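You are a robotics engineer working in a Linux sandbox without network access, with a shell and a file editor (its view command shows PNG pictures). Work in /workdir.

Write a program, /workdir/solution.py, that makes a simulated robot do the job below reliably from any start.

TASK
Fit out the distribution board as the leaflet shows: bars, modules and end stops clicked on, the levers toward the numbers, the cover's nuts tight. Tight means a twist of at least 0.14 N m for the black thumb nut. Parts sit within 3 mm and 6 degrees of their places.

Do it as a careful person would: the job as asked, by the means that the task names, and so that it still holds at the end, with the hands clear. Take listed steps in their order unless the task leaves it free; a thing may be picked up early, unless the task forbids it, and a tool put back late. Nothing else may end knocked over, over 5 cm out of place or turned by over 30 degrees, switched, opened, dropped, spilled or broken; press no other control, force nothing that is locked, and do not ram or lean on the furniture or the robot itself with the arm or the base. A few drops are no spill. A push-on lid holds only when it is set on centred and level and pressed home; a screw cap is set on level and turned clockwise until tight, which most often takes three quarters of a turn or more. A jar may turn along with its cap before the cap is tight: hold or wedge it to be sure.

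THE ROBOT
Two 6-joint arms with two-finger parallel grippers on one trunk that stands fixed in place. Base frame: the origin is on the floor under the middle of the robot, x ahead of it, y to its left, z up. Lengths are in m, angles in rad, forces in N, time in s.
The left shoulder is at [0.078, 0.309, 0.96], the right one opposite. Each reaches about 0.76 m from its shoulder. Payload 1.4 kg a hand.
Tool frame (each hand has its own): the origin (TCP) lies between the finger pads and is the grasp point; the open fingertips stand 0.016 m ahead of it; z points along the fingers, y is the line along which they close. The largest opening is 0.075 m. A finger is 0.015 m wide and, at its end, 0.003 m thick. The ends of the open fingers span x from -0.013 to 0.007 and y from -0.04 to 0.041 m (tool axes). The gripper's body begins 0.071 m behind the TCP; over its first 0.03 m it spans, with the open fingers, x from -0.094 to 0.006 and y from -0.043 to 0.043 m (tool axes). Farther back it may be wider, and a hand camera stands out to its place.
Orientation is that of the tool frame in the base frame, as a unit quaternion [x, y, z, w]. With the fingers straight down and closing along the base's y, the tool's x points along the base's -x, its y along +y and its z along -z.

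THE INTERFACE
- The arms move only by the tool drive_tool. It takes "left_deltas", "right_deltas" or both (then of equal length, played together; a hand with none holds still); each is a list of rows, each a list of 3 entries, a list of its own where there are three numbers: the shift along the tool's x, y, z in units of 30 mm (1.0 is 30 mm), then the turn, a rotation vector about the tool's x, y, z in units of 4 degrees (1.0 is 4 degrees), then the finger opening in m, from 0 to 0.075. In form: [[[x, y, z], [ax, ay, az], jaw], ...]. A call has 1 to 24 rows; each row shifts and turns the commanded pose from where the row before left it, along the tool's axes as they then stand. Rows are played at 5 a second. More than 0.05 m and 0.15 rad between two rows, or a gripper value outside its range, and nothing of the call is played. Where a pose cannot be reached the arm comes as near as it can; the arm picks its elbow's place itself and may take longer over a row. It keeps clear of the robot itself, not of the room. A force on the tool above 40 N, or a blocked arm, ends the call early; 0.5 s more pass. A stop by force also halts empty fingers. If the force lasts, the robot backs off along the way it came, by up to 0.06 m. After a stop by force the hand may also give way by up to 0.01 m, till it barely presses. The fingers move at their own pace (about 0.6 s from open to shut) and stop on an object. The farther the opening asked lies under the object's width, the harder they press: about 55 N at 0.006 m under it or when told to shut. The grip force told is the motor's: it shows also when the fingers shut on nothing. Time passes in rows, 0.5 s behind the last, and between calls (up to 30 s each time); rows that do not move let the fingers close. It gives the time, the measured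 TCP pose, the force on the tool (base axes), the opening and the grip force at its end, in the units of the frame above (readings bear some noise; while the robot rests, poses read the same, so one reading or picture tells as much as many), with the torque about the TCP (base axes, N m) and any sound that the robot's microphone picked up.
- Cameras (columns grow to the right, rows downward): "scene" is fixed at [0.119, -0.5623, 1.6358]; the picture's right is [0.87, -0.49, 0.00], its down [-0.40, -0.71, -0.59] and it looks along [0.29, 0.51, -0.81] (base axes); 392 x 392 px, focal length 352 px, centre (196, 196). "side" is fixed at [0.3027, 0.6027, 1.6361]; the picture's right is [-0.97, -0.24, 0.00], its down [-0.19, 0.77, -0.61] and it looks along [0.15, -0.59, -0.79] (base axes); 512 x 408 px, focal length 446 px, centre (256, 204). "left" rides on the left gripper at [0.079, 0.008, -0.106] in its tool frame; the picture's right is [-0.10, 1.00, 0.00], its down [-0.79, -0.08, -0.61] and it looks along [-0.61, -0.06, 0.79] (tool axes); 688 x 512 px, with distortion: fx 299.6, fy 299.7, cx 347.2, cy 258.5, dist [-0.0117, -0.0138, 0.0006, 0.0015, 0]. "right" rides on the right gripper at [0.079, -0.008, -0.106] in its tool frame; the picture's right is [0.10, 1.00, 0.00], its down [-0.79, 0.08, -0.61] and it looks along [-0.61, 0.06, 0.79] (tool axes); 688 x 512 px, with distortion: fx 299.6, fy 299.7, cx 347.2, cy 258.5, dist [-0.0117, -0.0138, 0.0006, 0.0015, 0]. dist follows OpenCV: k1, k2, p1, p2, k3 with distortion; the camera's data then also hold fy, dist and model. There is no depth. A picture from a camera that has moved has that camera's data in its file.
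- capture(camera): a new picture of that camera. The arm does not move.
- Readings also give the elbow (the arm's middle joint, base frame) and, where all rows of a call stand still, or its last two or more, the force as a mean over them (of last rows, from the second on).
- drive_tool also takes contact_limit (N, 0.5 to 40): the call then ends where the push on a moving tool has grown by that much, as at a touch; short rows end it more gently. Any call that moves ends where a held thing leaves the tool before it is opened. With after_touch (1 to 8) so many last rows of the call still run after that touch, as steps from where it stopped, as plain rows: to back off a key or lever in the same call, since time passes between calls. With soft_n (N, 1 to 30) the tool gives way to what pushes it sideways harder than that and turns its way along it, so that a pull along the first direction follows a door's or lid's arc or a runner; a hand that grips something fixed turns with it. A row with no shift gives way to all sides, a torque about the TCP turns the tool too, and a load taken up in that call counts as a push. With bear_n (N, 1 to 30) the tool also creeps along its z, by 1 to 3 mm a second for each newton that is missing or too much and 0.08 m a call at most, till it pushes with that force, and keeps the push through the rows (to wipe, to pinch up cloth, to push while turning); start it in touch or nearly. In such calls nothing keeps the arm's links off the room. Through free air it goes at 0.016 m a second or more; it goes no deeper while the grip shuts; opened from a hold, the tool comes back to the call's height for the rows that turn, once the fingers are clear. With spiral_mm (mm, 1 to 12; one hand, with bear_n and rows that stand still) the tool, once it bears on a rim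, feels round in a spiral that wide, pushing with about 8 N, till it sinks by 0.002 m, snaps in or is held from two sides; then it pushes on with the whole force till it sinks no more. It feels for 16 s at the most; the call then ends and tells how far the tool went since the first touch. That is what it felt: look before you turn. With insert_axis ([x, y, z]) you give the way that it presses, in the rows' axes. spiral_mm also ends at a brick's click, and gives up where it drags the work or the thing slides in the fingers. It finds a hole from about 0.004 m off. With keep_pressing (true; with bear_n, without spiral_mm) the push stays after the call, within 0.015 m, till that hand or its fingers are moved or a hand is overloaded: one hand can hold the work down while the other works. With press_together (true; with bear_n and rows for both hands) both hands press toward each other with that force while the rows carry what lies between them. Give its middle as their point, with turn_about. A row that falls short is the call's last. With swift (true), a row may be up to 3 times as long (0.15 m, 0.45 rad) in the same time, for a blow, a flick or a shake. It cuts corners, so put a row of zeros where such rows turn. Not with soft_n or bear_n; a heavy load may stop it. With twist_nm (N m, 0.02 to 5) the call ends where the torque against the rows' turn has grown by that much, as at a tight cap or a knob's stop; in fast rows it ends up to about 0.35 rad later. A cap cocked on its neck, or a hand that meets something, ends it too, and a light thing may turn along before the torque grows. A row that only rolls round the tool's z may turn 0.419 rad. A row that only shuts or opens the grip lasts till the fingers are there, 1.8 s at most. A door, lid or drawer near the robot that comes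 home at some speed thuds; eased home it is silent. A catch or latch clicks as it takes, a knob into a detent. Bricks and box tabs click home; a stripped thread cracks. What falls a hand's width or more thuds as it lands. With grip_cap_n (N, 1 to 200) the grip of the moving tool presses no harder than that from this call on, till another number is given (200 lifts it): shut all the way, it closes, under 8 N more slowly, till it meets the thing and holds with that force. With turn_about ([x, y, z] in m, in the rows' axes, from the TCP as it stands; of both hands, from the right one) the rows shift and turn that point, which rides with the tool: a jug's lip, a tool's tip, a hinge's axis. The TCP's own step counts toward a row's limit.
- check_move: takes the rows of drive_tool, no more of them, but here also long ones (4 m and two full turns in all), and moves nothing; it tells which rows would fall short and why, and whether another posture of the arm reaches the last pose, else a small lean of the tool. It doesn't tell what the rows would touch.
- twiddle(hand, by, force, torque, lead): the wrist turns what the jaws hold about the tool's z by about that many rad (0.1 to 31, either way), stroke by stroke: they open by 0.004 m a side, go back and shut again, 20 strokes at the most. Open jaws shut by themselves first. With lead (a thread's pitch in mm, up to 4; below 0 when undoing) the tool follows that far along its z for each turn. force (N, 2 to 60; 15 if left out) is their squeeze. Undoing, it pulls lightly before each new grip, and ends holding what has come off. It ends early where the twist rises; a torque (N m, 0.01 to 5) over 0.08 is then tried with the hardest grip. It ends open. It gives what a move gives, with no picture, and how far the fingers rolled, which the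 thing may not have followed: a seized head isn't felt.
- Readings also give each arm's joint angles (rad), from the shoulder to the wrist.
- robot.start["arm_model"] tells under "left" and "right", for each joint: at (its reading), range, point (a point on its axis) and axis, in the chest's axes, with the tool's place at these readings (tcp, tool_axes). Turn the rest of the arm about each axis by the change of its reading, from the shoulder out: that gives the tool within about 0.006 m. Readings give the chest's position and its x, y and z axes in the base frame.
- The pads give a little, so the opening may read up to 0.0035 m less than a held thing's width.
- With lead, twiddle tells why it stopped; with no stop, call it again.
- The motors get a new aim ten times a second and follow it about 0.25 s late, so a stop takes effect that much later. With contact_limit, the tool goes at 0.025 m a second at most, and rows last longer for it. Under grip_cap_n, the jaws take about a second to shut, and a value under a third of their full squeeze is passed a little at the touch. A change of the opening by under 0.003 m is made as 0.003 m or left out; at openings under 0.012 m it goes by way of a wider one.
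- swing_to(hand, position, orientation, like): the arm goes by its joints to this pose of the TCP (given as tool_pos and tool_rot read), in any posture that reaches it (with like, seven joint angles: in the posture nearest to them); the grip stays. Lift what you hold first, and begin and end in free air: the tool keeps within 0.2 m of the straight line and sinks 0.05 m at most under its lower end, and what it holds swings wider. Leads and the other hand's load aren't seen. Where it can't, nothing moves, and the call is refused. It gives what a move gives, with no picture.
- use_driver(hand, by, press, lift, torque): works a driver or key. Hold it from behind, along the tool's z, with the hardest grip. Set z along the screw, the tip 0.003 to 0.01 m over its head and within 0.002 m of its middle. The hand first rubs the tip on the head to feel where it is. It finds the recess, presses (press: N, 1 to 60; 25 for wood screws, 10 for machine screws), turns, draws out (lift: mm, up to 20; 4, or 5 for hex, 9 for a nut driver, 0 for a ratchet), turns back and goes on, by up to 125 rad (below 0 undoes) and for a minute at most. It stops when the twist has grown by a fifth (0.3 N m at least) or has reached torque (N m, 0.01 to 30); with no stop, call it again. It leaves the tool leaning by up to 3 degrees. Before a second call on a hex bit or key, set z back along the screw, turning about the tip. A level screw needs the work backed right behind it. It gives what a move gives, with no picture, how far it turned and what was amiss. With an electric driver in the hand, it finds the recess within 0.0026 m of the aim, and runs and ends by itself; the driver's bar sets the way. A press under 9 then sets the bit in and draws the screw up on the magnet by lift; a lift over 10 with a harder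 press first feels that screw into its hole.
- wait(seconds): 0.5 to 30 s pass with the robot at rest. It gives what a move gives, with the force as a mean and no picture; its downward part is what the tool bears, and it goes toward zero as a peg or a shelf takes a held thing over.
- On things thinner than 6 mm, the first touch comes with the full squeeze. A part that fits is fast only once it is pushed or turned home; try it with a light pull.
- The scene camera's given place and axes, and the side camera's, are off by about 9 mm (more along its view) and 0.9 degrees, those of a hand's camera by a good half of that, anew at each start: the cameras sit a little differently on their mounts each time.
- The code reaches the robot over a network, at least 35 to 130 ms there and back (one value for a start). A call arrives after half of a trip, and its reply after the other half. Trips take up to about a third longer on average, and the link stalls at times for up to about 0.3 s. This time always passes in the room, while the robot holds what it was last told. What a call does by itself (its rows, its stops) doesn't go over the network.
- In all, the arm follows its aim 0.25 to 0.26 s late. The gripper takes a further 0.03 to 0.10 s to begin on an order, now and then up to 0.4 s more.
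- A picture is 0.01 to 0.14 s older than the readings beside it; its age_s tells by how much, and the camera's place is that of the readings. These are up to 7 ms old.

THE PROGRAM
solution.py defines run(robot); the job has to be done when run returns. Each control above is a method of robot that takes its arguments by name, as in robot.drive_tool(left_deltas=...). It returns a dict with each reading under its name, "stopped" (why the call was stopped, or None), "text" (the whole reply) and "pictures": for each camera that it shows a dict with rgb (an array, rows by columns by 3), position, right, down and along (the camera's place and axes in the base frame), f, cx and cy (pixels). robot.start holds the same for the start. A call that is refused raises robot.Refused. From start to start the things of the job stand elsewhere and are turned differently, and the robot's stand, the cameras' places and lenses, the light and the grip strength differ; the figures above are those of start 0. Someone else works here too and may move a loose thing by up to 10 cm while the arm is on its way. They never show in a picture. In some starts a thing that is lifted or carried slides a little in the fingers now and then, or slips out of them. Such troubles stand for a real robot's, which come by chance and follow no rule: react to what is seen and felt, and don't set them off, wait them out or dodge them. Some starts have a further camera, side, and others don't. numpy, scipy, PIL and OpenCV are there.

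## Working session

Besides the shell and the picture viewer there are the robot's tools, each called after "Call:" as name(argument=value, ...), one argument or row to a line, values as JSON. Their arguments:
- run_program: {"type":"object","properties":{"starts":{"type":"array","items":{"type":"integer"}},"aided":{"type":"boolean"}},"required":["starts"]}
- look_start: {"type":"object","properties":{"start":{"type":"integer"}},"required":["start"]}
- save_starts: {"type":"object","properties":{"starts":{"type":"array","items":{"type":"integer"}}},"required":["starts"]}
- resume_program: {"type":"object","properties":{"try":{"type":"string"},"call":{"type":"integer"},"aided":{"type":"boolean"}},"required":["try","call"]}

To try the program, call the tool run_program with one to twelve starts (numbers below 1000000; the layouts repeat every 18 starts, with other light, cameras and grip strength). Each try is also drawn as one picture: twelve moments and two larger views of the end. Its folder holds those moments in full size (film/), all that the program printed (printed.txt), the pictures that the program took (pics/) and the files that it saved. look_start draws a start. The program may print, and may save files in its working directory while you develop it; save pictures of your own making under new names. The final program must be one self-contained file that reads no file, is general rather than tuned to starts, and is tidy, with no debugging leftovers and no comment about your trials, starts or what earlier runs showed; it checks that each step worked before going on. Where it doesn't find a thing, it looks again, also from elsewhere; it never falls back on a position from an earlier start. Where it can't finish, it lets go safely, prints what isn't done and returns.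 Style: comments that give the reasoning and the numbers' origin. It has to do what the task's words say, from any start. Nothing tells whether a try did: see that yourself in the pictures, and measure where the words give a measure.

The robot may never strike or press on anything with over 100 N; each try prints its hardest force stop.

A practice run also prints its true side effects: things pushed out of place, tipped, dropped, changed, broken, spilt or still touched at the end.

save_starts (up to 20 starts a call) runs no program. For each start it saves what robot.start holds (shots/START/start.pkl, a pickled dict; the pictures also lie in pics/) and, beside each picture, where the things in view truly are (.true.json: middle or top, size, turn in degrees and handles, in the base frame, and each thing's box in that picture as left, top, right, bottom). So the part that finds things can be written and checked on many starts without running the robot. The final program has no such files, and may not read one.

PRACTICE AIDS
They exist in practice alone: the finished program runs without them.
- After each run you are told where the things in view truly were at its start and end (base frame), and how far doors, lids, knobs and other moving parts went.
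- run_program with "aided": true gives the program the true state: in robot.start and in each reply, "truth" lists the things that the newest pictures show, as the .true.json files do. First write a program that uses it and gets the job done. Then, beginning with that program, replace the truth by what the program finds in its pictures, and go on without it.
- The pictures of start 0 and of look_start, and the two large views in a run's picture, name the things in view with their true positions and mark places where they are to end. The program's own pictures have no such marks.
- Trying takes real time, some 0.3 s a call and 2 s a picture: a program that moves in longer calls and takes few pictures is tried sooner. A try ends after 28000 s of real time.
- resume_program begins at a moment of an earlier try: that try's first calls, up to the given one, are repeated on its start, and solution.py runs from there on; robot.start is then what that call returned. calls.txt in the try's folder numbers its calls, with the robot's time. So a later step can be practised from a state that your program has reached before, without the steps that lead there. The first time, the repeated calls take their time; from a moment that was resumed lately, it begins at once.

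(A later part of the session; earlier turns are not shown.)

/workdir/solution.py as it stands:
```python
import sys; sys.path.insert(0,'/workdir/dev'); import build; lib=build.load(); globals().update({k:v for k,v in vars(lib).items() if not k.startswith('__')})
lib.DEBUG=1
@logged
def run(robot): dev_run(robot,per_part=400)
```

```bash
cd /workdir && sed -n 800,1240p final/solution.py
```

```text
    def zeros(self, side):
        """The usual gap between the motors' readings and the true angles: zeros, and sag at a middling reach."""
        x = self.x[self.PART[side]]
        return x[:6] + np.concatenate([[0], x[6:9] * (0.4, 0.25, 0.03), [0, 0]])

    def fading(self, side, q):
        return math.exp(-0.5 * (norm(q - self.seen_at[side]) / self.REMAINDER_REACH) ** 2)

    def tool(self, side, q, x=None):
        """The true pose of the tool at these motor angles."""
        x = self.x[self.PART[side]] if x is None else x
        T, points, axes = chain(side, q)
        levers = np.cross(axes[1:4], apply(T, (-0.04, 0, -0.11)) - points[1:4]) @ -Z
        T = forward(side, q + x[:6] + np.concatenate([[0], x[6:9] * levers, [0, 0]]))
        T = twisted(T, x[9:15], shoulder(side)) @ pose(x[15:18], rot(x[18:21]))
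        return twisted(T, x[21:] * self.fading(side, q))

    def rough_motors(self, side, T):
        """Motor angles and room for a stack of true poses, good to a few millimetres."""
        stand = twisted(np.eye(4), self.x[self.PART[side]][9:15], shoulder(side))
        return inverse(side, inv(stand) @ T, self.zeros(side))

    def motors(self, side, T):
        """The motor angles that put the tool truly there, and the room left to the limits."""
        aim = T
        for _ in range(4):
            q, room = self.rough_motors(side, aim)
            miss = T @ inv(self.tool(side, q))
            if room < -0.1 or norm(apply(miss, T[:3, 3]) - T[:3, 3]) < 0.02 * MM:
                break
            aim = miss @ aim
        return q, room

    def move_to(self, side, q):
        """Let the remainder fade before a picture from a new posture is used."""
        keep, last = self.fading(side, q), np.arange(57)[self.PART[side]][21:]
        self.x[last] *= keep
        self.P[last] *= keep
        self.P[:, last] *= keep
        self.P[last, last] += (1 - keep ** 2) * self.ARM_SPREAD[21:] ** 2 + (0.1 * self.ARM_SPREAD[21:]) ** 2
        self.seen_at[side] = q

    def sensitivity(self, side, q, pivot):
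        """How the hand twists about the pivot with each unknown."""
        x = self.x[self.PART[side]]
        T = self.tool(side, q)
        H = np.zeros((6, 57))
        H[:, self.PART[side]] = np.array([twist_between(T, self.tool(side, q, x + 1e-6 * e)) for e in np.eye(27)]).T / 1e-6
        H[:3] -= skew(pivot - T[:3, 3]) @ H[3:]
        return H

    def board_sensitivity(self, pivot):
        H = np.zeros((6, 57))
        H[0, 0] = H[1, 1] = H[5, 2] = 1
        H[:3, 2] = cross(Z, pivot - self.board()[:3, 3])
        return H

    def learn(self, H, prior, twist, covariance):
        """Take over what a fit found, which began from the prior H P H' plus the doubt about the thing itself."""
        gain = self.P @ H.T @ np.linalg.inv(prior)
        self.x += gain @ twist
        self.P -= gain @ (prior - covariance) @ gain.T
        self.P = (self.P + self.P.T) / 2

    def refit(self, sightings):
        """Begin afresh from sightings of the board: (side, motor angles, its pose in the tool frame, covariance).

        While the errors are still degrees, the filter's straight-line updates mislead it; solving for all at once does not.
        """
        remainders = np.r_[24:30, 51:57]
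        self.x[remainders] = 0
        for _ in range(4):
            A = np.linalg.inv(self.first_P)
            b = A @ (self.first_x - self.x)
            pivot = self.board()[:3, 3]
            for side, q, seen, covariance in sightings:
                self.seen_at[side] = q
                H = self.board_sensitivity(pivot) - self.sensitivity(side, q, pivot)
                local = H[:, remainders]
                W = np.linalg.inv(covariance + local @ self.first_P[np.ix_(remainders, remainders)] @ local.T)
                H[:, remainders] = 0
                miss = twist_between(self.board(), self.tool(side, q) @ seen)
                A, b = A + H.T @ W @ H, b + H.T @ W @ miss
            self.P = np.linalg.inv(A)
            self.x += self.P @ b

    def fix_board(self):
        """From now on places count from where the board is believed to stand; the doubt passes to the arms."""
        self.P -= self.P[:, :3] @ np.linalg.solve(self.P[:3, :3], self.P[:3])


# ---------------------------------------------------------------------------
# Moving an arm
# ---------------------------------------------------------------------------
ROW_SHIFT, ROW_TURN, ROWS_PER_CALL = 0.045, 0.135, 24  # a tenth under the limits of a row
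WIDE_OPEN = 0.075
STIFFNESS = np.array([80.0, 80, 80, 10, 10, 10])  # N m/rad; fits the force readings against command minus angle


class Trouble(Exception):
    """A step did not go as planned; the caller looks again and retries."""


def camera_pose(picture):
    U, _, V = np.linalg.svd(np.column_stack([picture["right"], picture["down"], picture["along"]]))
    return pose(picture["position"], U @ V)


class Lag:
    """How far the joints stop short of their commands, learnt at each move by a Kalman filter.

    The lag is a bias from the weight (6), friction against the way each joint turns (6), and a wander of the
    commanded point by about a millimetre that fades within some rows (3).
    """

    WANDER = 1.3 * MM
    USUAL = np.array([0, -5, 0, 0, 0, 0, 2.5, 15.5, 9, 9, 7, 5, 0, 0, 0]) * 1e-3
    SPREAD = np.concatenate([np.array([1.5, 5, 5, 4, 2, 2]) * 1e-3, 0.3 * USUAL[6:12], [WANDER] * 3])

    def __init__(self, side):
        self.side = side
        self.x = self.USUAL.copy()
        self.P = np.diag(self.SPREAD ** 2)

    def effects(self, q, way):
        J = jacobian(self.side, q)
        return np.hstack([np.eye(6), np.diag(way), np.linalg.solve(J.T @ J + 1e-4 * np.eye(6), J.T)[:, :3]])

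    def command(self, q, step):
        """The command that ends a step at q. A joint that hardly turns is left in the middle of its friction."""
        return q + self.effects(q, np.clip(step / 2e-3, -1, 1)) @ self.x

    def fade(self, rows, travel):
        keep = 0.9 ** (rows + 1)
        self.x[12:] *= keep
        self.P[12:] *= keep
        self.P[:, 12:] *= keep
        self.P[12:, 12:] += np.eye(3) * (1 - keep ** 2) * self.WANDER ** 2
        self.P[:6, :6] += np.diag(np.array([1, 25, 25, 16, 4, 1]) * 1e-6 * (0.01 + min(travel, 1.0)))

    def learn(self, q, command, step, last_step):
        """Only joints that turned, or that stick beyond their friction, tell anything; a brisk stop tells less."""
        off = command - self.command(q, np.zeros(6))
        use = (step * np.sign(off) > 2.5e-3) | (np.abs(off) > self.x[6:12])
        H = self.effects(q, np.sign(off))[use]
        S = H @ self.P @ H.T + np.diag(2e-3 ** 2 + (0.15 * last_step[use]) ** 2)
        miss = (command - q)[use] - H @ self.x
        if miss @ np.linalg.solve(S, miss) < 60:  # else something was in the way
            gain = self.P @ H.T @ np.linalg.inv(S)
            self.x = np.clip(self.x + gain @ miss, self.USUAL - 3 * self.SPREAD, self.USUAL + 3 * self.SPREAD)
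            self.P -= gain @ H @ self.P


class Arm:
    def __init__(self, robot, name, calibration):
        self.robot, self.name, self.calibration = robot, name, calibration
        self.side = 1 if name == "left" else -1
        self.held, self.grip = None, None  # the thing in the hand, and its pose in the tool frame
        self.first_grip, self.grip_doubt = None, 0.0  # that pose as first known, and within how many mm or degrees
        self.holding, self.closed = 0.0, 0.0  # its width, and the reading when the jaws had shut on it
        self.read(robot.start)
        self.mount = inv(forward(self.side, self.q)) @ camera_pose(robot.start["pictures"][name])
        self.aim = forward(self.side, self.q)  # the commanded pose, which the rows start from
        self.jaw = WIDE_OPEN
        self.command = self.q.copy()
        self.adrift, self.played = False, 0  # the commanded pose is only guessed; the rows since it was last set outright
        self.lag = Lag(self.side)
        self.other = None
        self.clicked = False  # the last sound from a clip was its taking, not its letting go

    def read(self, reply):
        """The joint angles are told to about 1 mrad and the TCP to 0.1 mm: use both."""
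        T = pose(reply[self.name + "_tool_pos"], Rotation.from_quat(reply[self.name + "_tool_rot"]).as_matrix())
        q = np.delete(reply[self.name + "_joint angles"], 2)
        weight = np.array([10.0, 10, 10, 1, 1, 1])
        J = jacobian(self.side, q) * weight[:, None]
        miss = twist_between(forward(self.side, q), T) * weight
        self.q = q + np.linalg.solve(J.T @ J + 0.3 * np.eye(6), J.T @ miss)
        self.width = reply[self.name + "_gripper_width"]
        self.carry()

    def tool(self):
        return self.calibration.tool(self.side, self.q)

    def carry(self):
        if self.held:
            self.held.T = self.tool() @ self.grip

    def has_lost(self):
        return self.held is not None and self.width < self.closed - 2.5 * MM

    def lose_track(self):
        """A stop of either arm, or a row out of reach, has moved the commanded pose to about where the tool is."""
        self.command, self.aim, self.adrift = self.q, forward(self.side, self.q), True

    def regain_track(self):
        """Rows are relative and their small errors add up, but a swing sets the commanded pose outright. If it is
        refused, a later one will do."""
        T = forward(self.side, self.command)
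        with contextlib.suppress(self.robot.Refused):
            self.read(self.robot.swing_to(hand=self.name, position=T[:3, 3].tolist(), like=np.insert(self.q, 2, 0).tolist(),
                                          orientation=Rotation.from_matrix(T[:3, :3]).as_quat().tolist()))
            self.aim, self.adrift, self.played = T, False, 0

    def bodies(self, T=None, jaw=None):
        """The hand, the forearm and what is held, with the tool at T."""
        T = self.tool() if T is None else T
        held = [Body(self.held.shape, T @ self.grip)] if self.held else []
        return hand_at(self.side, T, self.width if jaw is None else jaw) + links_at(self.side, T) + held

    def set_jaw(self, opening, **options):
        self.jaw = min(opening, WIDE_OPEN)
        self.lag.fade(1, 0)
        return play({self: [self.command]}, **options)

    def rows(self, commands, jaw):
        rows = []
        for q in commands:
            T = forward(self.side, q)
            step = inv(self.aim) @ T
            rows.append([(step[:3, 3] / 0.03).tolist(), (rotvec(step[:3, :3]) / (4 * DEG)).tolist(), float(jaw)])
            self.aim, self.command, self.played = T, q, self.played + 1
        return rows

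    def lead(self, path):
        """Commands that make the joints themselves follow a path of angles."""
        return [self.lag.command(q, q - before) for before, q in zip([self.q] + path, path)]

    def follow(self, path, free=True, **options):
        """Go along a path. Only a move that ends in free air tells the lag."""
        before = self.q
        self.lag.fade(len(path) - 1, np.abs(path[-1] - before).max())
        reply = play({self: self.lead(path)}, **options)
        if free and not self.adrift:
            self.lag.learn(self.q, self.command, self.q - before, path[-1] - ([before] + path)[-2])
        return reply

    def push(self, q, force, point):
        """How much farther than q to command each joint so that a point of the tool, held up, pushes with this force."""
        q = q + self.calibration.zeros(self.side)
        return jacobian(self.side, q).T @ np.concatenate([force, cross(forward(self.side, q)[:3, :3] @ point, force)]) / STIFFNESS

    def motors(self, T):
        q, room = self.calibration.motors(self.side, T)
        if room < 0.005:
            raise Trouble("the %s arm cannot reach there" % self.name)
        return q

    def line(self, T, step, start=None):
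        """Joint angles along the straight line from where the tool is to the pose T, a step (m) apart."""
        start = self.tool() if start is None else start
        way = twist_between(start, T)
        count = max(1, math.ceil(max(norm(way[:3]), 0.2 * norm(way[3:])) / step))
        return [self.motors(blend(start, T, (k + 1) / count)) for k in range(count)]

    def nudge(self, T, point, height=0.3):
        """Joint angles a small step nearer to T. The place of one point of the tool counts most, and the sticky
        second and fifth joints are spared where the others can do it with a slight tilt."""
        tool = self.tool()
        J = jacobian(self.side, self.q + self.calibration.zeros(self.side))
        J[:3] -= skew(tool[:3, :3] @ point) @ J[3:]
        want = np.concatenate([apply(T, point) - apply(tool, point), twist_between(tool, T)[3:]])
        weight = np.array([1, 1, height, 0.05, 0.05, 0.05]) ** 2
        step = np.linalg.solve(J.T * weight @ J + np.diag([0, 0.15, 0.02, 0, 0.045, 0]) ** 2, J.T * weight @ want)
        return self.q + step * (1, 1, 0.75, 0.8, 1, 1)  # the third and fourth overshoot when they break loose

    def settle(self, T, tolerance, point=PAD, tries=5, height=0.3):
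        """Nudge until a point of the tool is within the tolerance of its goal; a miss in height counts only in part."""
        miss = np.inf
        for attempt in range(tries + 1):
            tool, before = self.tool(), miss
            miss = max(norm((apply(T, point) - apply(tool, point)) * (1, 1, height)), 0.04 * norm(twist_between(tool, T)[3:]))
            if miss < tolerance or attempt == tries or min(miss, before) > 6 * MM and attempt:  # the last: it is blocked
                return miss
            self.follow(self.line(T, 5 * MM) if miss > 4 * MM else [self.nudge(T, point, height)])

    def within_limits(self, commands):
        """The commands with further ones between them where a step would be too long for a row."""
        result, last, T = [], self.command, self.aim
        for q in commands:
            q = np.clip(q, np.maximum(LOWEST, (-9, -9, FOREARM_BEND + 0.03, -9, -9, -9)) + 0.005, HIGHEST - 0.005)
            count = 1
            while True:
                between = last + np.outer(np.arange(1, count + 1) / count, q - last)
                stack = [T] + list(forward(self.side, between))
                steps = np.array([twist_between(a, b) for a, b in zip(stack, stack[1:])])
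                if np.linalg.norm(steps[:, :3], axis=1).max() < ROW_SHIFT and np.linalg.norm(steps[:, 3:], axis=1).max() < ROW_TURN:
                    break
                count += 1
            result += list(between)
            last, T = q, stack[-1]
        return result

    def picture(self):
        return self.robot.capture(camera=self.name)["pictures"][self.name]


def play(commands, **options):
    """Send lists of joint commands, one for each row, to one arm or both at once; gives the last reply.

    A stop is a trouble unless the options ask for one.
    """
    commands = {arm: arm.within_limits(qs) for arm, qs in commands.items()}
    length, first = max(len(qs) for qs in commands.values()), next(iter(commands))
    calls = -(-length // ROWS_PER_CALL)
    for k in range(calls):
        part = range(k * length // calls, (k + 1) * length // calls)
        rows = {arm.name + "_deltas": arm.rows([qs[min(i, len(qs) - 1)] for i in part], arm.jaw)
                for arm, qs in commands.items()}
        try:
            reply = first.robot.drive_tool(**rows, **options)
        except first.robot.Refused as reason:
            for arm in commands:
                arm.lose_track()
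            raise Trouble("a move was refused: %s" % reason) from None
        first.read(reply)
        first.other.read(reply)
        for sound in re.findall("snap|pop", reply.get("heard") or ""):
            first.clicked = sound == "snap"
        short = [arm for arm in commands if any(key.startswith(arm.name) and "out of reach" in key for key in reply)]
        for arm in (first, first.other) if reply["stopped"] else short:
            arm.lose_track()
        for arm in commands:
            if arm.has_lost():
                raise Trouble("the %s has slipped from the %s hand" % (arm.held.kind.name, arm.name))
        if short:
            raise Trouble("the %s arm fell short" % short[0].name)
        if reply["stopped"] and not options:
            raise Trouble("the %s arm was stopped: %s" % (first.name, reply["stopped"]))
        if reply["stopped"]:
            break
    return reply


# ---------------------------------------------------------------------------
# Kinds of things, and finding them on the table
# ---------------------------------------------------------------------------
HALF_TURN = pose(R=rz(math.pi))
UPRIGHT, ON_TOP = [np.eye(3)], [rx(math.pi)]
ON_FLANK, ON_FACE = [rx(90 * DEG), rx(-90 * DEG)], [ry(90 * DEG), ry(-90 * DEG)]
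# A module that has fallen may also rest on the edges of its nose and of a shoulder, or on its lever.
ON_EDGES, ON_LEVER = [ry(129.8 * DEG), ry(-128.7 * DEG)], [ry(170.4 * DEG)]


class Kind:
    """A shape, how many there are, the ways in which it usually lies, those in which it may lie after a fall, and the
    turns that leave it the same."""

    def __init__(self, name, count, shape, rests, tumbles=(), same=()):
        self.name, self.count, self.shape = name, count, shape
        self.same = [np.eye(4)] + list(same)
        self.rests, self.tumbles = [self.resting(R) for R in rests], [self.resting(R) for R in tumbles]

    def resting(self, R):
        """Its pose when it lies in this way on the plane z = 0, with its middle over the origin."""
        middle = R @ self.shape.middle
        return pose((-middle[0], -middle[1], -(self.shape.corners @ R[2]).min()), R)


BASE_KIND = Kind("base", 1, BASE, UPRIGHT)
KINDS = {kind.name: kind for kind in (
    [Kind("cover", 1, COVER, UPRIGHT, [], [HALF_TURN])]
    + [Kind(band + " breaker", BANDS[2:].count(band), make_module(18, band), UPRIGHT + ON_FLANK, ON_FACE + ON_EDGES + ON_LEVER)
       for band in ("yellow", "blue", "red", "green")]
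    + [Kind(band + " bar", 1, make_bar(band), UPRIGHT + ON_FACE[:1], ON_TOP, [HALF_TURN]) for band in ("blue", "green")]
    + [Kind("main switch", 1, make_module(36, "red"), UPRIGHT + ON_FLANK, ON_FACE + ON_EDGES + ON_LEVER),
       Kind("leakage breaker", 1, make_module(36, "black"), UPRIGHT + ON_FLANK, ON_FACE + ON_EDGES + ON_LEVER),
       Kind("blank module", 1, make_module(18, None), UPRIGHT + ON_FLANK[:1], ON_FACE[:1] + ON_EDGES[:1] + ON_TOP, [HALF_TURN]),
       Kind("busbar", 1, BUSBAR, UPRIGHT + ON_FACE[:1], [], [HALF_TURN]),
       Kind("end stop", 2, STOP, UPRIGHT + ON_FLANK[:1], ON_FACE[:1] + ON_TOP, [HALF_TURN]),
       Kind("cable entry", 2, ENTRY, UPRIGHT + ON_FACE[:1], ON_FLANK[:1], [HALF_TURN]),
       Kind("thumb nut", 2, NUT, UPRIGHT, ON_TOP)])}


class Thing(Body):
    def __init__(self, kind, T):
        super().__init__(kind.shape, T)
        self.kind = kind
        self.fitted = False
        self.flat = True  # it lies on the bare table, which tells its height and tilt


def is_bar(thing):
    return thing.kind.name.endswith(" bar")


def is_module(shape):
    return shape.high[2] > 0.065


def look_alikes(thing):
    """Other kinds and poses that would fill nearly the same outline."""
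    shape = thing.shape
    if shape is BUSBAR:  # its pins repeat every 18 mm
        return [(thing.kind, thing.T @ pose((0, y * MM, 0))) for y in (-18, 18)]
    if shape.high[2] > 0.072:  # a module with a lever: the other way round, or with another colour
        return [(kind, thing.T @ turn) for kind in KINDS.values() for turn in (np.eye(4), HALF_TURN)
                if np.allclose(kind.shape.high, shape.high) and (kind is not thing.kind or turn is HALF_TURN)]
    return []


def footprint(body):
    return cv2.convexHull(apply(body.T, body.shape.corners)[:, :2].astype(np.float32))[:, 0]


def overlap(a, b):
    """The share of the smaller footprint that lies in the other."""
    a, b = footprint(a) / MM, footprint(b) / MM
    return cv2.intersectConvexConvex(a, b)[0] / min(cv2.contourArea(a), cv2.contourArea(b))


class TableMap:
    """The colours that some views show at each place and height over the table, on a grid in the frame T.

    What the hands and the known bodies hide or explain is left out. Beside the table all counts as bare.
    """

    CELL, BORDER = 2 * MM, 30

    def __init__(self, views, T, low, high, known=()):
        self.views, self.T, self.low, self.layers = views, T, np.array(low) - self.BORDER * self.CELL, {}
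        high = np.array(high) + self.BORDER * self.CELL
        self.places = np.moveaxis(np.mgrid[self.low[0]:high[0]:self.CELL, self.low[1]:high[1]:self.CELL], 0, -1)
        self.beside = np.pad(np.zeros(np.array(self.places.shape[:2]) - 2 * self.BORDER, bool), self.BORDER, constant_values=True)
        self.free = [self.uncovered(view, known) for view in views]

    def uncovered(self, view, known):
        coarse = np.mgrid[2:view.size[1]:6, 2:view.size[0]:6][::-1]
        eye, rays = view.T[:3, 3], view.rays(coarse.reshape(2, -1).T)
        owner = cast(view.hand + list(known), eye, rays, shifted(TABLE, -9 * Z))[3]
        # The floor would pass for a dark thing, so beyond the table's edge only plain white counts.
        cell = (apply(inv(self.T), eye + rays * cast([], eye, rays, TABLE)[0][:, None])[:, :2] - self.low) / self.CELL
        on_table = ((cell > self.BORDER) & (cell < np.array(self.beside.shape) - self.BORDER)).all(1)
        free = (owner < 0) & (on_table | (colour_chances(view)[WHITE, coarse[1], coarse[0]].ravel() > 235))
        free = cv2.erode(free.reshape(coarse.shape[1:]).astype(np.uint8), np.ones((2, 2), np.uint8))
        return cv2.resize(free, tuple(view.size.tolist()), interpolation=cv2.INTER_NEAREST)

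    def layer(self, level, family):
        """The mean chance (0 to 255) of a family at a height of so many cells. Wood counts if any view shows it."""
        if (level, family) not in self.layers:
            shape = self.places.shape[:2]
```

```bash
cd /workdir && sed -n 1240,1660p final/solution.py
```

```text
            shape = self.places.shape[:2]
            # Every fourth cell is projected and the rest filled in between.
            P = apply(self.T, np.insert(self.places[::4, ::4] + 1.5 * self.CELL, 2, level * self.CELL, axis=2))
            total, weights = np.zeros(shape, np.float32), np.full(shape, 1e-3, np.float32)
            for view, free in zip(self.views, self.free):
                ray = P - view.T[:3, 3]
                reach = np.linalg.norm(ray, axis=2)
                # Near and steep views are sharper and less often blocked.
                weight = (ray[..., 2] / reach) ** 2 * (0.3 / reach) * (ray @ view.T[:3, 2] > 0.5 * reach)
                fine = cv2.resize(np.dstack([view.project(P), weight]).astype(np.float32), None, fx=4, fy=4)[:shape[0], :shape[1]]
                uv = np.ascontiguousarray(fine[..., :2])
                weight = fine[..., 2] * cv2.remap(free, uv, None, cv2.INTER_NEAREST)
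                seen = cv2.remap(colour_chances(view)[family], uv, None, cv2.INTER_LINEAR)
                total = np.maximum(total, seen * (weight > 0.05)) if family == WOOD else total + seen * weight
                weights += weight
            total = np.where(self.beside | (weights < 0.05), 200, total) if family == WOOD else total / weights
            self.layers[level, family] = total.astype(np.uint8)
        return self.layers[level, family]

    def candidates(self, kind, rest, count, taken=(), angles=None):
        """The likeliest poses of a thing that lies in a given way: its top's colours, with wood all round."""
        body = Body(kind.shape, rest)
        corners = apply(rest, kind.shape.corners)
        half = corners.max(0)[:2]
        step = max(1.5 * MM, math.sqrt(4 * half[0] * half[1] / 400))
        xs, ys = (np.arange(-(h // step + 0.5), h // step + 1) * step for h in half + 5 * MM)
        xy = np.stack(np.meshgrid(xs, ys), -1).reshape(-1, 2)
        eye = 20 * Z
        rays = np.column_stack([xy, np.zeros(len(xy))]) - eye
        rays /= np.linalg.norm(rays, axis=1, keepdims=True)
        dist, paint, _, owner = cast([body], eye, rays, np.eye(4))
        level = np.round((eye[2] + dist * rays[:, 2]) / self.CELL).astype(int)
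        family = FAMILY[paint]
        gap = kind.shape.depth(apply(inv(rest), np.column_stack([xy, np.full(len(xy), corners[:, 2].mean())])))
        use = np.where(owner == 0, True, gap > 2.5 * MM)
        xy, level, family = xy[use], level[use], family[use]
        # Few heights, and at most 40 samples of a family, keep the search quick.
        for value in np.unique(level):
            if (level == value).sum() < 4:
                family[level == value] = -1
        rng = np.random.default_rng(0)
        groups = [rng.permutation(np.nonzero(family == f)[0]) for f in np.unique(family[family >= 0])]
        weights = np.array([len(group) ** 0.3 for group in groups])
        groups = [group[:40] for group in groups]

        # Only places near enough of its most telling colour, and outside the things found so far, are tried.
        # A patch of under 150 square mm may be lost in the blur.
        areas = {f: (family == f).sum() * (step / MM) ** 2 for f in set(family) - {WOOD, -1}}
        key = max(areas, key=lambda f: (f > BLACK and f != BRASS and areas[f] > 150, areas[f]))
        mine = np.nonzero(family == key)[0]
        near = int(np.linalg.norm(xy[mine], axis=1).min() / self.CELL) + 3
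        likely = cv2.blur(self.layer(int(np.median(level[mine])), key), (3, 3)) > 60
        likely = cv2.dilate(likely.astype(np.uint8), np.ones((2 * near + 1,) * 2, np.uint8))
        likely[self.beside] = 0
        for thing in taken:
            outline = footprint(Body(thing.shape, inv(self.T) @ thing.T))
            cv2.fillConvexPoly(likely, ((outline - self.low) / self.CELL).astype(np.int32)[:, ::-1], 0)
        stride = 1 if kind.shape.radius < 0.025 else 2 if kind.shape.radius < 0.1 else 3
        cells = np.argwhere(likely[::stride, ::stride]) * stride
        if angles is None:
            whole = 2 * math.pi / (len(kind.same) if abs(rest[2, 2]) > 0.9 else 1)
            angles = np.arange(0, whole, min(15 * DEG, 6 * MM / norm(half))) if kind.shape is not NUT else np.zeros(1)
        columns = likely.shape[1]
        flat, scores = cells @ (columns, 1), np.ones((len(angles), len(cells)), np.float32)
        for angle, score in zip(angles, scores):
            shifts = np.round(xy @ rz(angle)[:2, :2].T / self.CELL).astype(int) @ (columns, 1)
            # A product over the families: each of them has to be there.
            for group, weight in zip(groups, weights / weights.sum()):
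                total = sum(self.layer(level[i], family[i]).take(flat + shifts[i], mode="clip").astype(np.uint16) for i in group)
                score *= (0.02 + total / (255 * len(group))) ** weight
        found = []
        for _ in range(count if len(cells) else 0):
            here = np.linalg.norm(cells - cells[scores.max(0).argmax()], axis=1) * self.CELL < max(0.02, half.min())
            local, best = scores[:, here], scores.max()
            # A nearly square thing may suit a place at several angles.
            for _ in range(3):
                a, k = np.unravel_index(local.argmax(), local.shape)
                if local[a, k] > max(0.25, 0.88 * best):
                    found.append((local[a, k], self.T @ pose((*self.places[tuple(cells[here][k])], 0), rz(angles[a])) @ rest))
                local[np.cos(angles - angles[a]) > 0.6] = 0
            scores[:, here] = 0
        return found


# ---------------------------------------------------------------------------
# What is known of the scene, and how pictures improve it
# ---------------------------------------------------------------------------
def calibrate_camera(arm, shots):
    """Where the camera truly sits on the hand, from the outlines of the fingers at some openings."""
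    along, pivot = arm.mount[:3, 2], arm.mount[:3, 3]
    doubt = spread(4.5, 0.4)
    doubt[:3, :3] += np.outer(along, along) * (6 * MM) ** 2
    backdrop, T = pose((0, 0, 0.6), DOWN), arm.mount
    for _ in range(2):
        T, covariance, scores = pose(T[:3, 3], arm.mount[:3, :3]), doubt, []
        for picture, jaw in shots:
            found = fit(View(picture, T), fingers_at(FINGERS, np.eye(4), jaw), [Body(PALMS[arm.side], np.eye(4))],
                        backdrop, pivot, covariance + spread(0.1, 0.01))
            T, covariance = inv(found.move) @ T, found.covariance
            scores.append(found.score)
    if np.median(scores) < 0.5:
        raise Trouble("the %s camera does not show its fingers clearly" % arm.name)
    arm.mount = T


def pose_doubt(thing, shift, turn):
    """The covariance of a loose thing's pose, from so many mm and degrees in the ways in which it is free."""
    return spread((shift, shift, 0.01), (0.01, 0.01, turn)) if thing.flat else spread(shift, 1.5 * turn)


def merit(thing, edges, colours):
    """How well a thing suits a picture, 2 at the most. A shadow may suit a black thing, and off the bare table white
    suits anywhere, so the colours count only as far as the edges bear them out."""
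    return edges + min(colours, edges + (0.45 if thing.flat else 0.2))


def swivelled(grip, degrees):
    """A grip in which the thing has turned about the pads."""
    return twisted(grip, np.concatenate([np.zeros(3), degrees * DEG * Y]), PAD)


class Scene:
    def __init__(self, robot):
        self.calibration = Calibration()
        left, right = self.arms = [Arm(robot, name, self.calibration) for name in ("left", "right")]
        left.other, right.other = right, left
        self.base = Thing(BASE_KIND, self.calibration.board())
        self.fixtures = []  # the busbar's stand, the leaflet and the robot's own platform
        self.table_low, self.table_high = np.array([-0.3, -0.6]), np.array([0.38, 0.6])  # in the board's frame
        self.things = []
        self.surveyed = False  # nothing has gone missing since the last look over the table
        self.letdowns = []  # the arm and the tool's pose of each step that has failed

    def view(self, arm, picture=None):
        """A new picture of a hand's camera."""
        view = View(picture or arm.picture(), None)
        view.arm, view.q, view.jaw = arm, arm.q, arm.width
        view.other_q, view.other_jaw = arm.other.q, arm.other.width
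        self.place_camera(view)
        return view

    def place_camera(self, view):
        arm = view.arm
        tool, other = self.calibration.tool(arm.side, view.q), self.calibration.tool(-arm.side, view.other_q)
        view.T = tool @ arm.mount
        arm.carry()
        view.hand = (fingers_at(FINGER_MASKS, tool, view.jaw) + fingers_at(FINGER_MASKS, other, view.other_jaw)
                     + [Body(PALMS[arm.side], tool), Body(PALMS[-arm.side], other)])

    def board_parts(self):
        return [self.base] + [thing for thing in self.things if thing.fitted]

    def anchor(self, view):
        """Learn the arm's errors from the base and the parts fitted to it."""
        calibration, pivot = self.calibration, self.base.T[:3, 3]
        calibration.move_to(view.arm.side, view.q)
        self.place_camera(view)
        H = -calibration.sensitivity(view.arm.side, view.q, pivot)
        prior = H @ calibration.P @ H.T + spread(0.1, 0.02)
        found = fit(view, self.board_parts(), [t for t in self.things if not t.fitted], TABLE, pivot, prior, True)
        if found.score > 0.45 and found.count > 60:
            calibration.learn(H, prior, found.twist, found.covariance)
            self.place_camera(view)

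    def sight_base(self, view, guesses, doubt):
        """The best fit of the base from some guesses of its pose, as a sighting for the calibration; or None."""
        fits = [(fit(view, [Body(BASE, T)], [], TABLE, T[:3, 3], spread(20, 5), True, search=doubt), T) for T in guesses]
        fits = [(found.score, found, T) for found, T in fits if found.count > 120 and found.score > 0.52]
        if fits:
            _, found, T = max(fits, key=lambda entry: entry[0])
            return view.arm.side, view.q, view.arm.mount @ inv(view.T) @ found.move @ T, found.covariance
        return None

    def calibrate(self, views):
        """Find the base in the survey's views, and from that the errors of both arms."""
        sightings = {}
        for view in views:
            self.place_camera(view)
            if any(seen.arm is view.arm for seen in sightings):
                # The slots in the rail repeat every 18 mm, so a fit can catch one slot off.
                guesses = [self.base.T @ pose((0, dy * MM, 0)) for dy in (0, 18, -18)]
            else:
                table = TableMap([view], TABLE, (0.3, -0.45), (0.75, 0.45))
                guesses = [T for _, T in table.candidates(BASE_KIND, BASE_KIND.rests[0], 4, angles=np.arange(-24, 25, 3) * DEG)]
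            sighting = self.sight_base(view, guesses, spread((8, 8, 10), 1.5))
            if sighting:
                sightings[view] = sighting
                self.calibration.refit(sightings.values())
                self.base.T = self.calibration.board()
        if len({view.arm for view in sightings}) < 2:
            raise Trouble("the base is not seen by both hands")
        for view in views:
            self.place_camera(view)
        again = [self.sight_base(view, [self.base.T], spread(3, 0.5)) for view in views]
        self.calibration.refit([sighting for sighting in again if sighting])
        self.base.T = self.calibration.board()
        self.calibration.fix_board()

    def others(self, thing):
        return [other for other in [self.base] + self.fixtures + self.things if other is not thing]

    def best_views(self, views, thing, count):
        """The views that show a thing largest and least hidden."""
        others, ranked = self.others(thing), []
        points = apply(thing.T, thing.shape.points[::max(1, len(thing.shape.points) // 25)])
        for view in views:
            rays = points - view.T[:3, 3]
            reach = np.linalg.norm(rays, axis=1)
            rays /= reach[:, None]
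            shown = view.inside(view.project(points), 6) & (rays @ view.T[:3, 2] > 0.4)
            if shown.mean() > 0.5:
                shown &= cast(others + view.hand, view.T[:3, 3], rays, TABLE)[0] > reach - 3 * MM
                ranked.append((shown.mean() ** 2 / reach.mean(), view))
        return [view for worth, view in sorted(ranked, key=lambda entry: -entry[0])[:count] if worth > 0.4]

    def try_pose(self, views, kind, T, flat=True):
        """Refine a guess in the best views. Gives the thing and its merit."""
        thing = Thing(kind, T)
        thing.flat = flat
        views, others = self.best_views(views, thing, 3), self.others(None)
        doubt, scores = pose_doubt(thing, 4, min(8.0, 0.35 / kind.shape.radius)), [(0.0, 1e-3)]
        for view in views + views[:1] * (not flat):
            pivot = thing.middle()
            prior = doubt + spread(1.2, 0.3)
            found = fit(view, [thing], others, TABLE, pivot, prior)
            colours, shown = colour_match(view, Body(kind.shape, found.move @ thing.T), others)
            scores.append((merit(thing, found.score, colours), shown + 0.05))
            if found.score > 0.4:
                gain = doubt @ np.linalg.inv(prior)
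                thing.T = twisted(thing.T, gain @ found.twist, pivot)
                doubt = doubt - gain @ (prior - found.covariance) @ gain.T + pose_doubt(thing, 0.5, 0.5)
        scores, weights = np.transpose(scores)
        return thing, float(scores @ weights / weights.sum())

    def try_propped(self, views, thing):
        """A thing that lies on another is higher than on the table, and may lean: try some ways. It would not stay
        on anything much higher than the base's wall."""
        long_axis = thing.T[:3, np.argmax(thing.shape.high - thing.shape.low)]
        tried = [(thing, 0.0)]
        for lean in (0, 25, -25):
            body = Body(thing.shape, twisted(thing.T, np.concatenate([3 * MM * Z, long_axis * lean * DEG]), thing.middle()))
            while clearance([body], self.others(None)) < -2 * MM:
                body.T = shifted(body.T, 2 * MM * Z)
            if height_of([body]) < (WALL_TOP + 6) * MM:
                found, score = self.try_pose(views, thing.kind, body.T, False)
                # In the white base, the edges of a white module can always be laid on some that are there.
                tried.append((found, score - 0.25 * is_module(thing.shape)))
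        return max((entry for entry in tried if height_of(entry[:1]) > -4 * MM), key=lambda entry: entry[1])

    def forget(self, thing):
        self.things.remove(thing)
        self.surveyed = False

    def missing(self, kind):
        return kind.count - sum(thing.kind is kind for thing in self.things)

    def search(self, views, kinds, tumbled, rests=slice(None), in_base=False, enough=1.2):
        """Add the missing things of some kinds. Kinds that look alike compete for each place."""
        if not any(self.missing(kind) for kind in kinds):
            return
        taken, tried = self.things + self.fixtures[1:] + [self.base] * (not in_base), []
        table = TableMap(views, self.base.T, self.table_low, self.table_high, taken)
        for kind in kinds:
            for k, rest in enumerate(kind.rests + kind.tumbles if tumbled else kind.rests[rests]) if self.missing(kind) else ():
                guesses = table.candidates(kind, rest, self.missing(kind) + 2, taken)
                for T in (T for score, T in guesses if score > 0.55 * guesses[0][0]):
                    thing, score = self.try_pose(views, kind, T)
                    if in_base and clearance([thing], self.others(None)) < -1 * MM:
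                        thing, score = self.try_propped(views, thing)
                    tried.append((thing, score - 0.05 * (k >= len(kind.rests))))
        for thing, score in sorted(tried, key=lambda entry: -entry[1]):
            if score > enough and self.missing(thing.kind) and all(overlap(thing, other) < 0.3 for other in self.things):
                self.things.append(thing)
                self.reconsider(self.best_views(views, thing, 6), thing, 0.03)

    def agreement(self, views, body, others):
        """How well edges and colours agree with a body that is already in place, 2 at the most."""
        scores = [fit(view, [body], others, TABLE, body.middle(), spread(1.0, 0.5)).score + colour_match(view, body, others)[0]
                  for view in views]
        return sum(scores) / max(len(scores), 1)

    def reconsider(self, views, thing, margin):
        """Change a thing for a look-alike that suits the views better by a margin. Gives whether it changed."""
        others = self.others(thing)
        best, change = self.agreement(views, thing, others) + margin, None
        for kind, T in look_alikes(thing):
            if kind is thing.kind or self.missing(kind) or any(t.kind is kind and not t.fitted for t in self.things):
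                score = self.agreement(views, Body(kind.shape, T), others)
                if score > best:
                    best, change = score, (kind, T)
        if change:
            kind, thing.T = change
            if kind is not thing.kind and not self.missing(kind):
                twin = next(t for t in self.things if t.kind is kind and not t.fitted)
                twin.kind, twin.shape = thing.kind, thing.shape
            thing.kind, thing.shape = kind, kind.shape
        return bool(change)

    def find_fixtures(self, views):
        """The table's edges, the leaflet behind the board, and the stand in front of it."""
        table = TableMap(views, self.base.T, self.table_low, self.table_high)
        wood = table.layer(0, WOOD) > 210
        xs, ys = table.places[:, 0, 0], table.places[0, :, 1]
        rows, columns = xs[wood.mean(1) > 0.2], ys[wood.mean(0) > 0.15]
        self.table_low, self.table_high = np.array([rows[0], columns[0]]), np.array([rows[-1], columns[-1]])
        # The leaflet is 0.42 m wide and leans back by 20 degrees, behind the room that the cover needs. It shows as a
        # stretch without wood, and with wood beside one end at least: glare may hide the other.
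        stretch = np.pad(np.full(round(0.42 / table.CELL), -0.1), 6, constant_values=1)
        suits = np.convolve(table.layer(0, WOOD)[(xs > 0.31) & (xs < 0.34)].mean(0), stretch, "same")
        y = ys[np.where(np.abs(ys) < 0.12, suits, -np.inf).argmax()] / MM
        leaflet = Shape([Solid([(x, y + dy, z) for x, z in ((297, 0), (405, 310), (480, 0)) for dy in (-220, 220)], "unknown")], 8)
        stand = Body(REST, self.base.T @ pose((-0.135, 0, 0)))  # where the search for it begins
        fits = [fit(view, [stand], [self.base], TABLE, stand.middle(), spread((4, 4, 0.3), (0.1, 0.1, 2)))
                for view in self.best_views(views, stand, 4)]
        found = max(fits, key=lambda found: found.score, default=None)
        if not found or found.score < 0.4:
            raise Trouble("the busbar's stand is not seen")
        self.fixtures = [Body(REST, found.move @ stand.T), Body(leaflet, self.base.T), Body(PLATFORM, np.eye(4))]

    def find_things(self, views, tumbled):
        """Make sure of the loose things that are known, and look for the others. `tumbled`: they may have fallen."""
        for thing in [thing for thing in self.things if not thing.fitted]:
            self.things.remove(thing)
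            again, score = self.try_pose(views, thing.kind, thing.T, thing.flat)
            if score > 1.3:
                self.things.append(again)
        breakers = [KINDS[band + " breaker"] for band in ("yellow", "blue", "red", "green")]
        self.search(views, [KINDS["cover"]], tumbled)
        self.search(views, breakers, False, slice(1))
        self.search(views, [KINDS["busbar"]], tumbled, in_base=True, enough=1.0)
        for names, more in ((("blue bar", "green bar"), []), (("main switch", "leakage breaker", "blank module"), breakers),
                            (("end stop", "cable entry", "thumb nut"), [])):
            self.search(views, [KINDS[name] for name in names] + more * tumbled, tumbled)
        self.search(views, list(KINDS.values()), tumbled, in_base=tumbled, enough=1.0)

    def locate(self, view, thing, shift=3.0, turn=4.0):
        """Measure a loose thing anew; it may be so many mm and degrees from where it is believed. Gives its score."""
        calibration, pivot, others = self.calibration, thing.middle(), self.others(thing)
        H = -calibration.sensitivity(view.arm.side, view.q, pivot)
        doubt = pose_doubt(thing, shift, turn)
        prior = H @ calibration.P @ H.T + doubt + spread(0.1, 0.05)
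        found = fit(view, [thing], others, TABLE, pivot, prior)
        # Against the light the colours fail, but edges that fit well are proof enough.
        colours = max(colour_match(view, Body(thing.shape, found.move @ thing.T), others)[0], found.score - 0.25)
        if found.score > 0.4 and found.score + colours > 0.9:
            calibration.learn(H, prior, found.twist, found.covariance)
            thing.T = twisted(thing.T, doubt @ np.linalg.solve(prior, found.twist), pivot)
            if view.arm.other.held is thing:
                view.arm.other.grip = view.arm.other.first_grip = inv(view.arm.other.tool()) @ thing.T
            self.place_camera(view)
        return merit(thing, found.score, colours)

    def locate_offered(self, view):
        """Measure the thing in the other hand, which may have swivelled unseen by that hand's own camera."""
        giver, options = view.arm.other, []
        thing, others = giver.held, self.others(giver.held)
        for angle in range(-30, 31, 10):
            T = giver.tool() @ swivelled(giver.grip, angle)
            found = fit(view, [Body(thing.shape, T)], others, TABLE, apply(T, thing.shape.middle), spread(4, 4))
            colours = max(colour_match(view, Body(thing.shape, found.move @ T), others)[0], found.score - 0.25)
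            options.append((found.score + colours - 0.003 * abs(angle), found.move @ T))
        score, T = max(options, key=lambda entry: entry[0])
        if score < 1.1:
            raise Trouble("the %s hand does not see the %s" % (view.arm.name, thing.kind.name))
        giver.grip = giver.first_grip = inv(giver.tool()) @ T
        giver.grip_doubt = 1.5
        giver.carry()

    def fit_held(self, view, grip, doubt):
        """The best grip within about `doubt` mm or degrees of a given one, and its score. The flat jaws leave a thing
        little freedom but to slide and swivel."""
        thing, tool = view.arm.held, view.T @ inv(view.arm.mount)
        body, axes = Body(thing.shape, tool @ grip), np.kron(np.eye(2), tool[:3, :3])
        pivot = body.middle()
        prior = axes @ spread((doubt, 0.4, doubt), np.array([0.4, 1.4, 0.4]) * doubt) @ axes.T
        found = fit(view, [body], self.others(thing), TABLE, pivot, moved_covariance(prior, apply(tool, PAD), pivot))
        # Only its apparent size tells its distance, and bevelled edges make that 0.3 mm unsure. So a change of
        # distance is believed as far as the thing is seen to have slid across the picture too.
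        ray, twist = pivot - view.T[:3, 3], found.twist.copy()
        along = (twist[:3] @ unit(ray)) * unit(ray)
        unsure, slid = 0.3 * MM * norm(ray) / thing.shape.radius, norm(twist[:3] - along) + 0.3 * MM
        twist[:3] -= along * unsure ** 2 / (unsure ** 2 + slid ** 2)
        return found.score, inv(tool) @ twisted(body.T, twist, pivot)

    def locate_held(self, view):
        """Measure how the thing sits in the hand. One picture leaves some of that open, so the grip as it was first
        known is kept in mind until another suits the picture clearly better: then the thing has slid."""
        arm = view.arm
        shown = colour_match(view, arm.held, self.others(arm.held))[1] / max(colour_match(view, arm.held, [])[1], 1e-3)
        if shown < 0.55:
            return
        score, grip = self.fit_held(view, arm.first_grip, arm.grip_doubt)
        tries = [self.fit_held(view, swivelled(arm.grip, angle), 5.0) for angle in ((0,) if score > 0.4 else (0, -20, 20))]
        # Seen end on, a swivelled thing looks much the same, so the larger the swivel, the more proof it needs.
        tries = [(found - 0.5 * norm(twist_between(arm.grip, T)[3:]), T) for found, T in tries]
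        other_score, other = max(tries, key=lambda entry: entry[0])
        if other_score > max(score + 0.1, 0.42) and shown > 0.93:  # the edge of what hides it would pass for its own
            arm.grip = arm.first_grip = other
            arm.grip_doubt = 1.5
        elif score > 0.4:
            arm.grip = grip
        arm.carry()


# ---------------------------------------------------------------------------
# Getting from one pose to another without touching anything
# ---------------------------------------------------------------------------
def height_of(bodies):
    """How far the lowest corner of some bodies is above the table."""
    return min((body.shape.corners @ body.T[2, :3]).min() + body.T[2, 3] for body in bodies) - TABLE_Z


def gap(bodies, obstacles, enough=0.03):
    return min(height_of(bodies), clearance(bodies, obstacles, enough))


def raised(arm, T, rise):
    """The pose so much higher. Where the arm is too short or too cramped for that, the hand leans as it rises."""
    pads, height = apply(T, PAD), height_of(arm.bodies(T)) + rise
    axis = unit(cross(pads - shoulder(arm.side), Z))
    for lean in (0, 3, -3, 6, -6, 10, -10, 15, -15, 22, -22):
```

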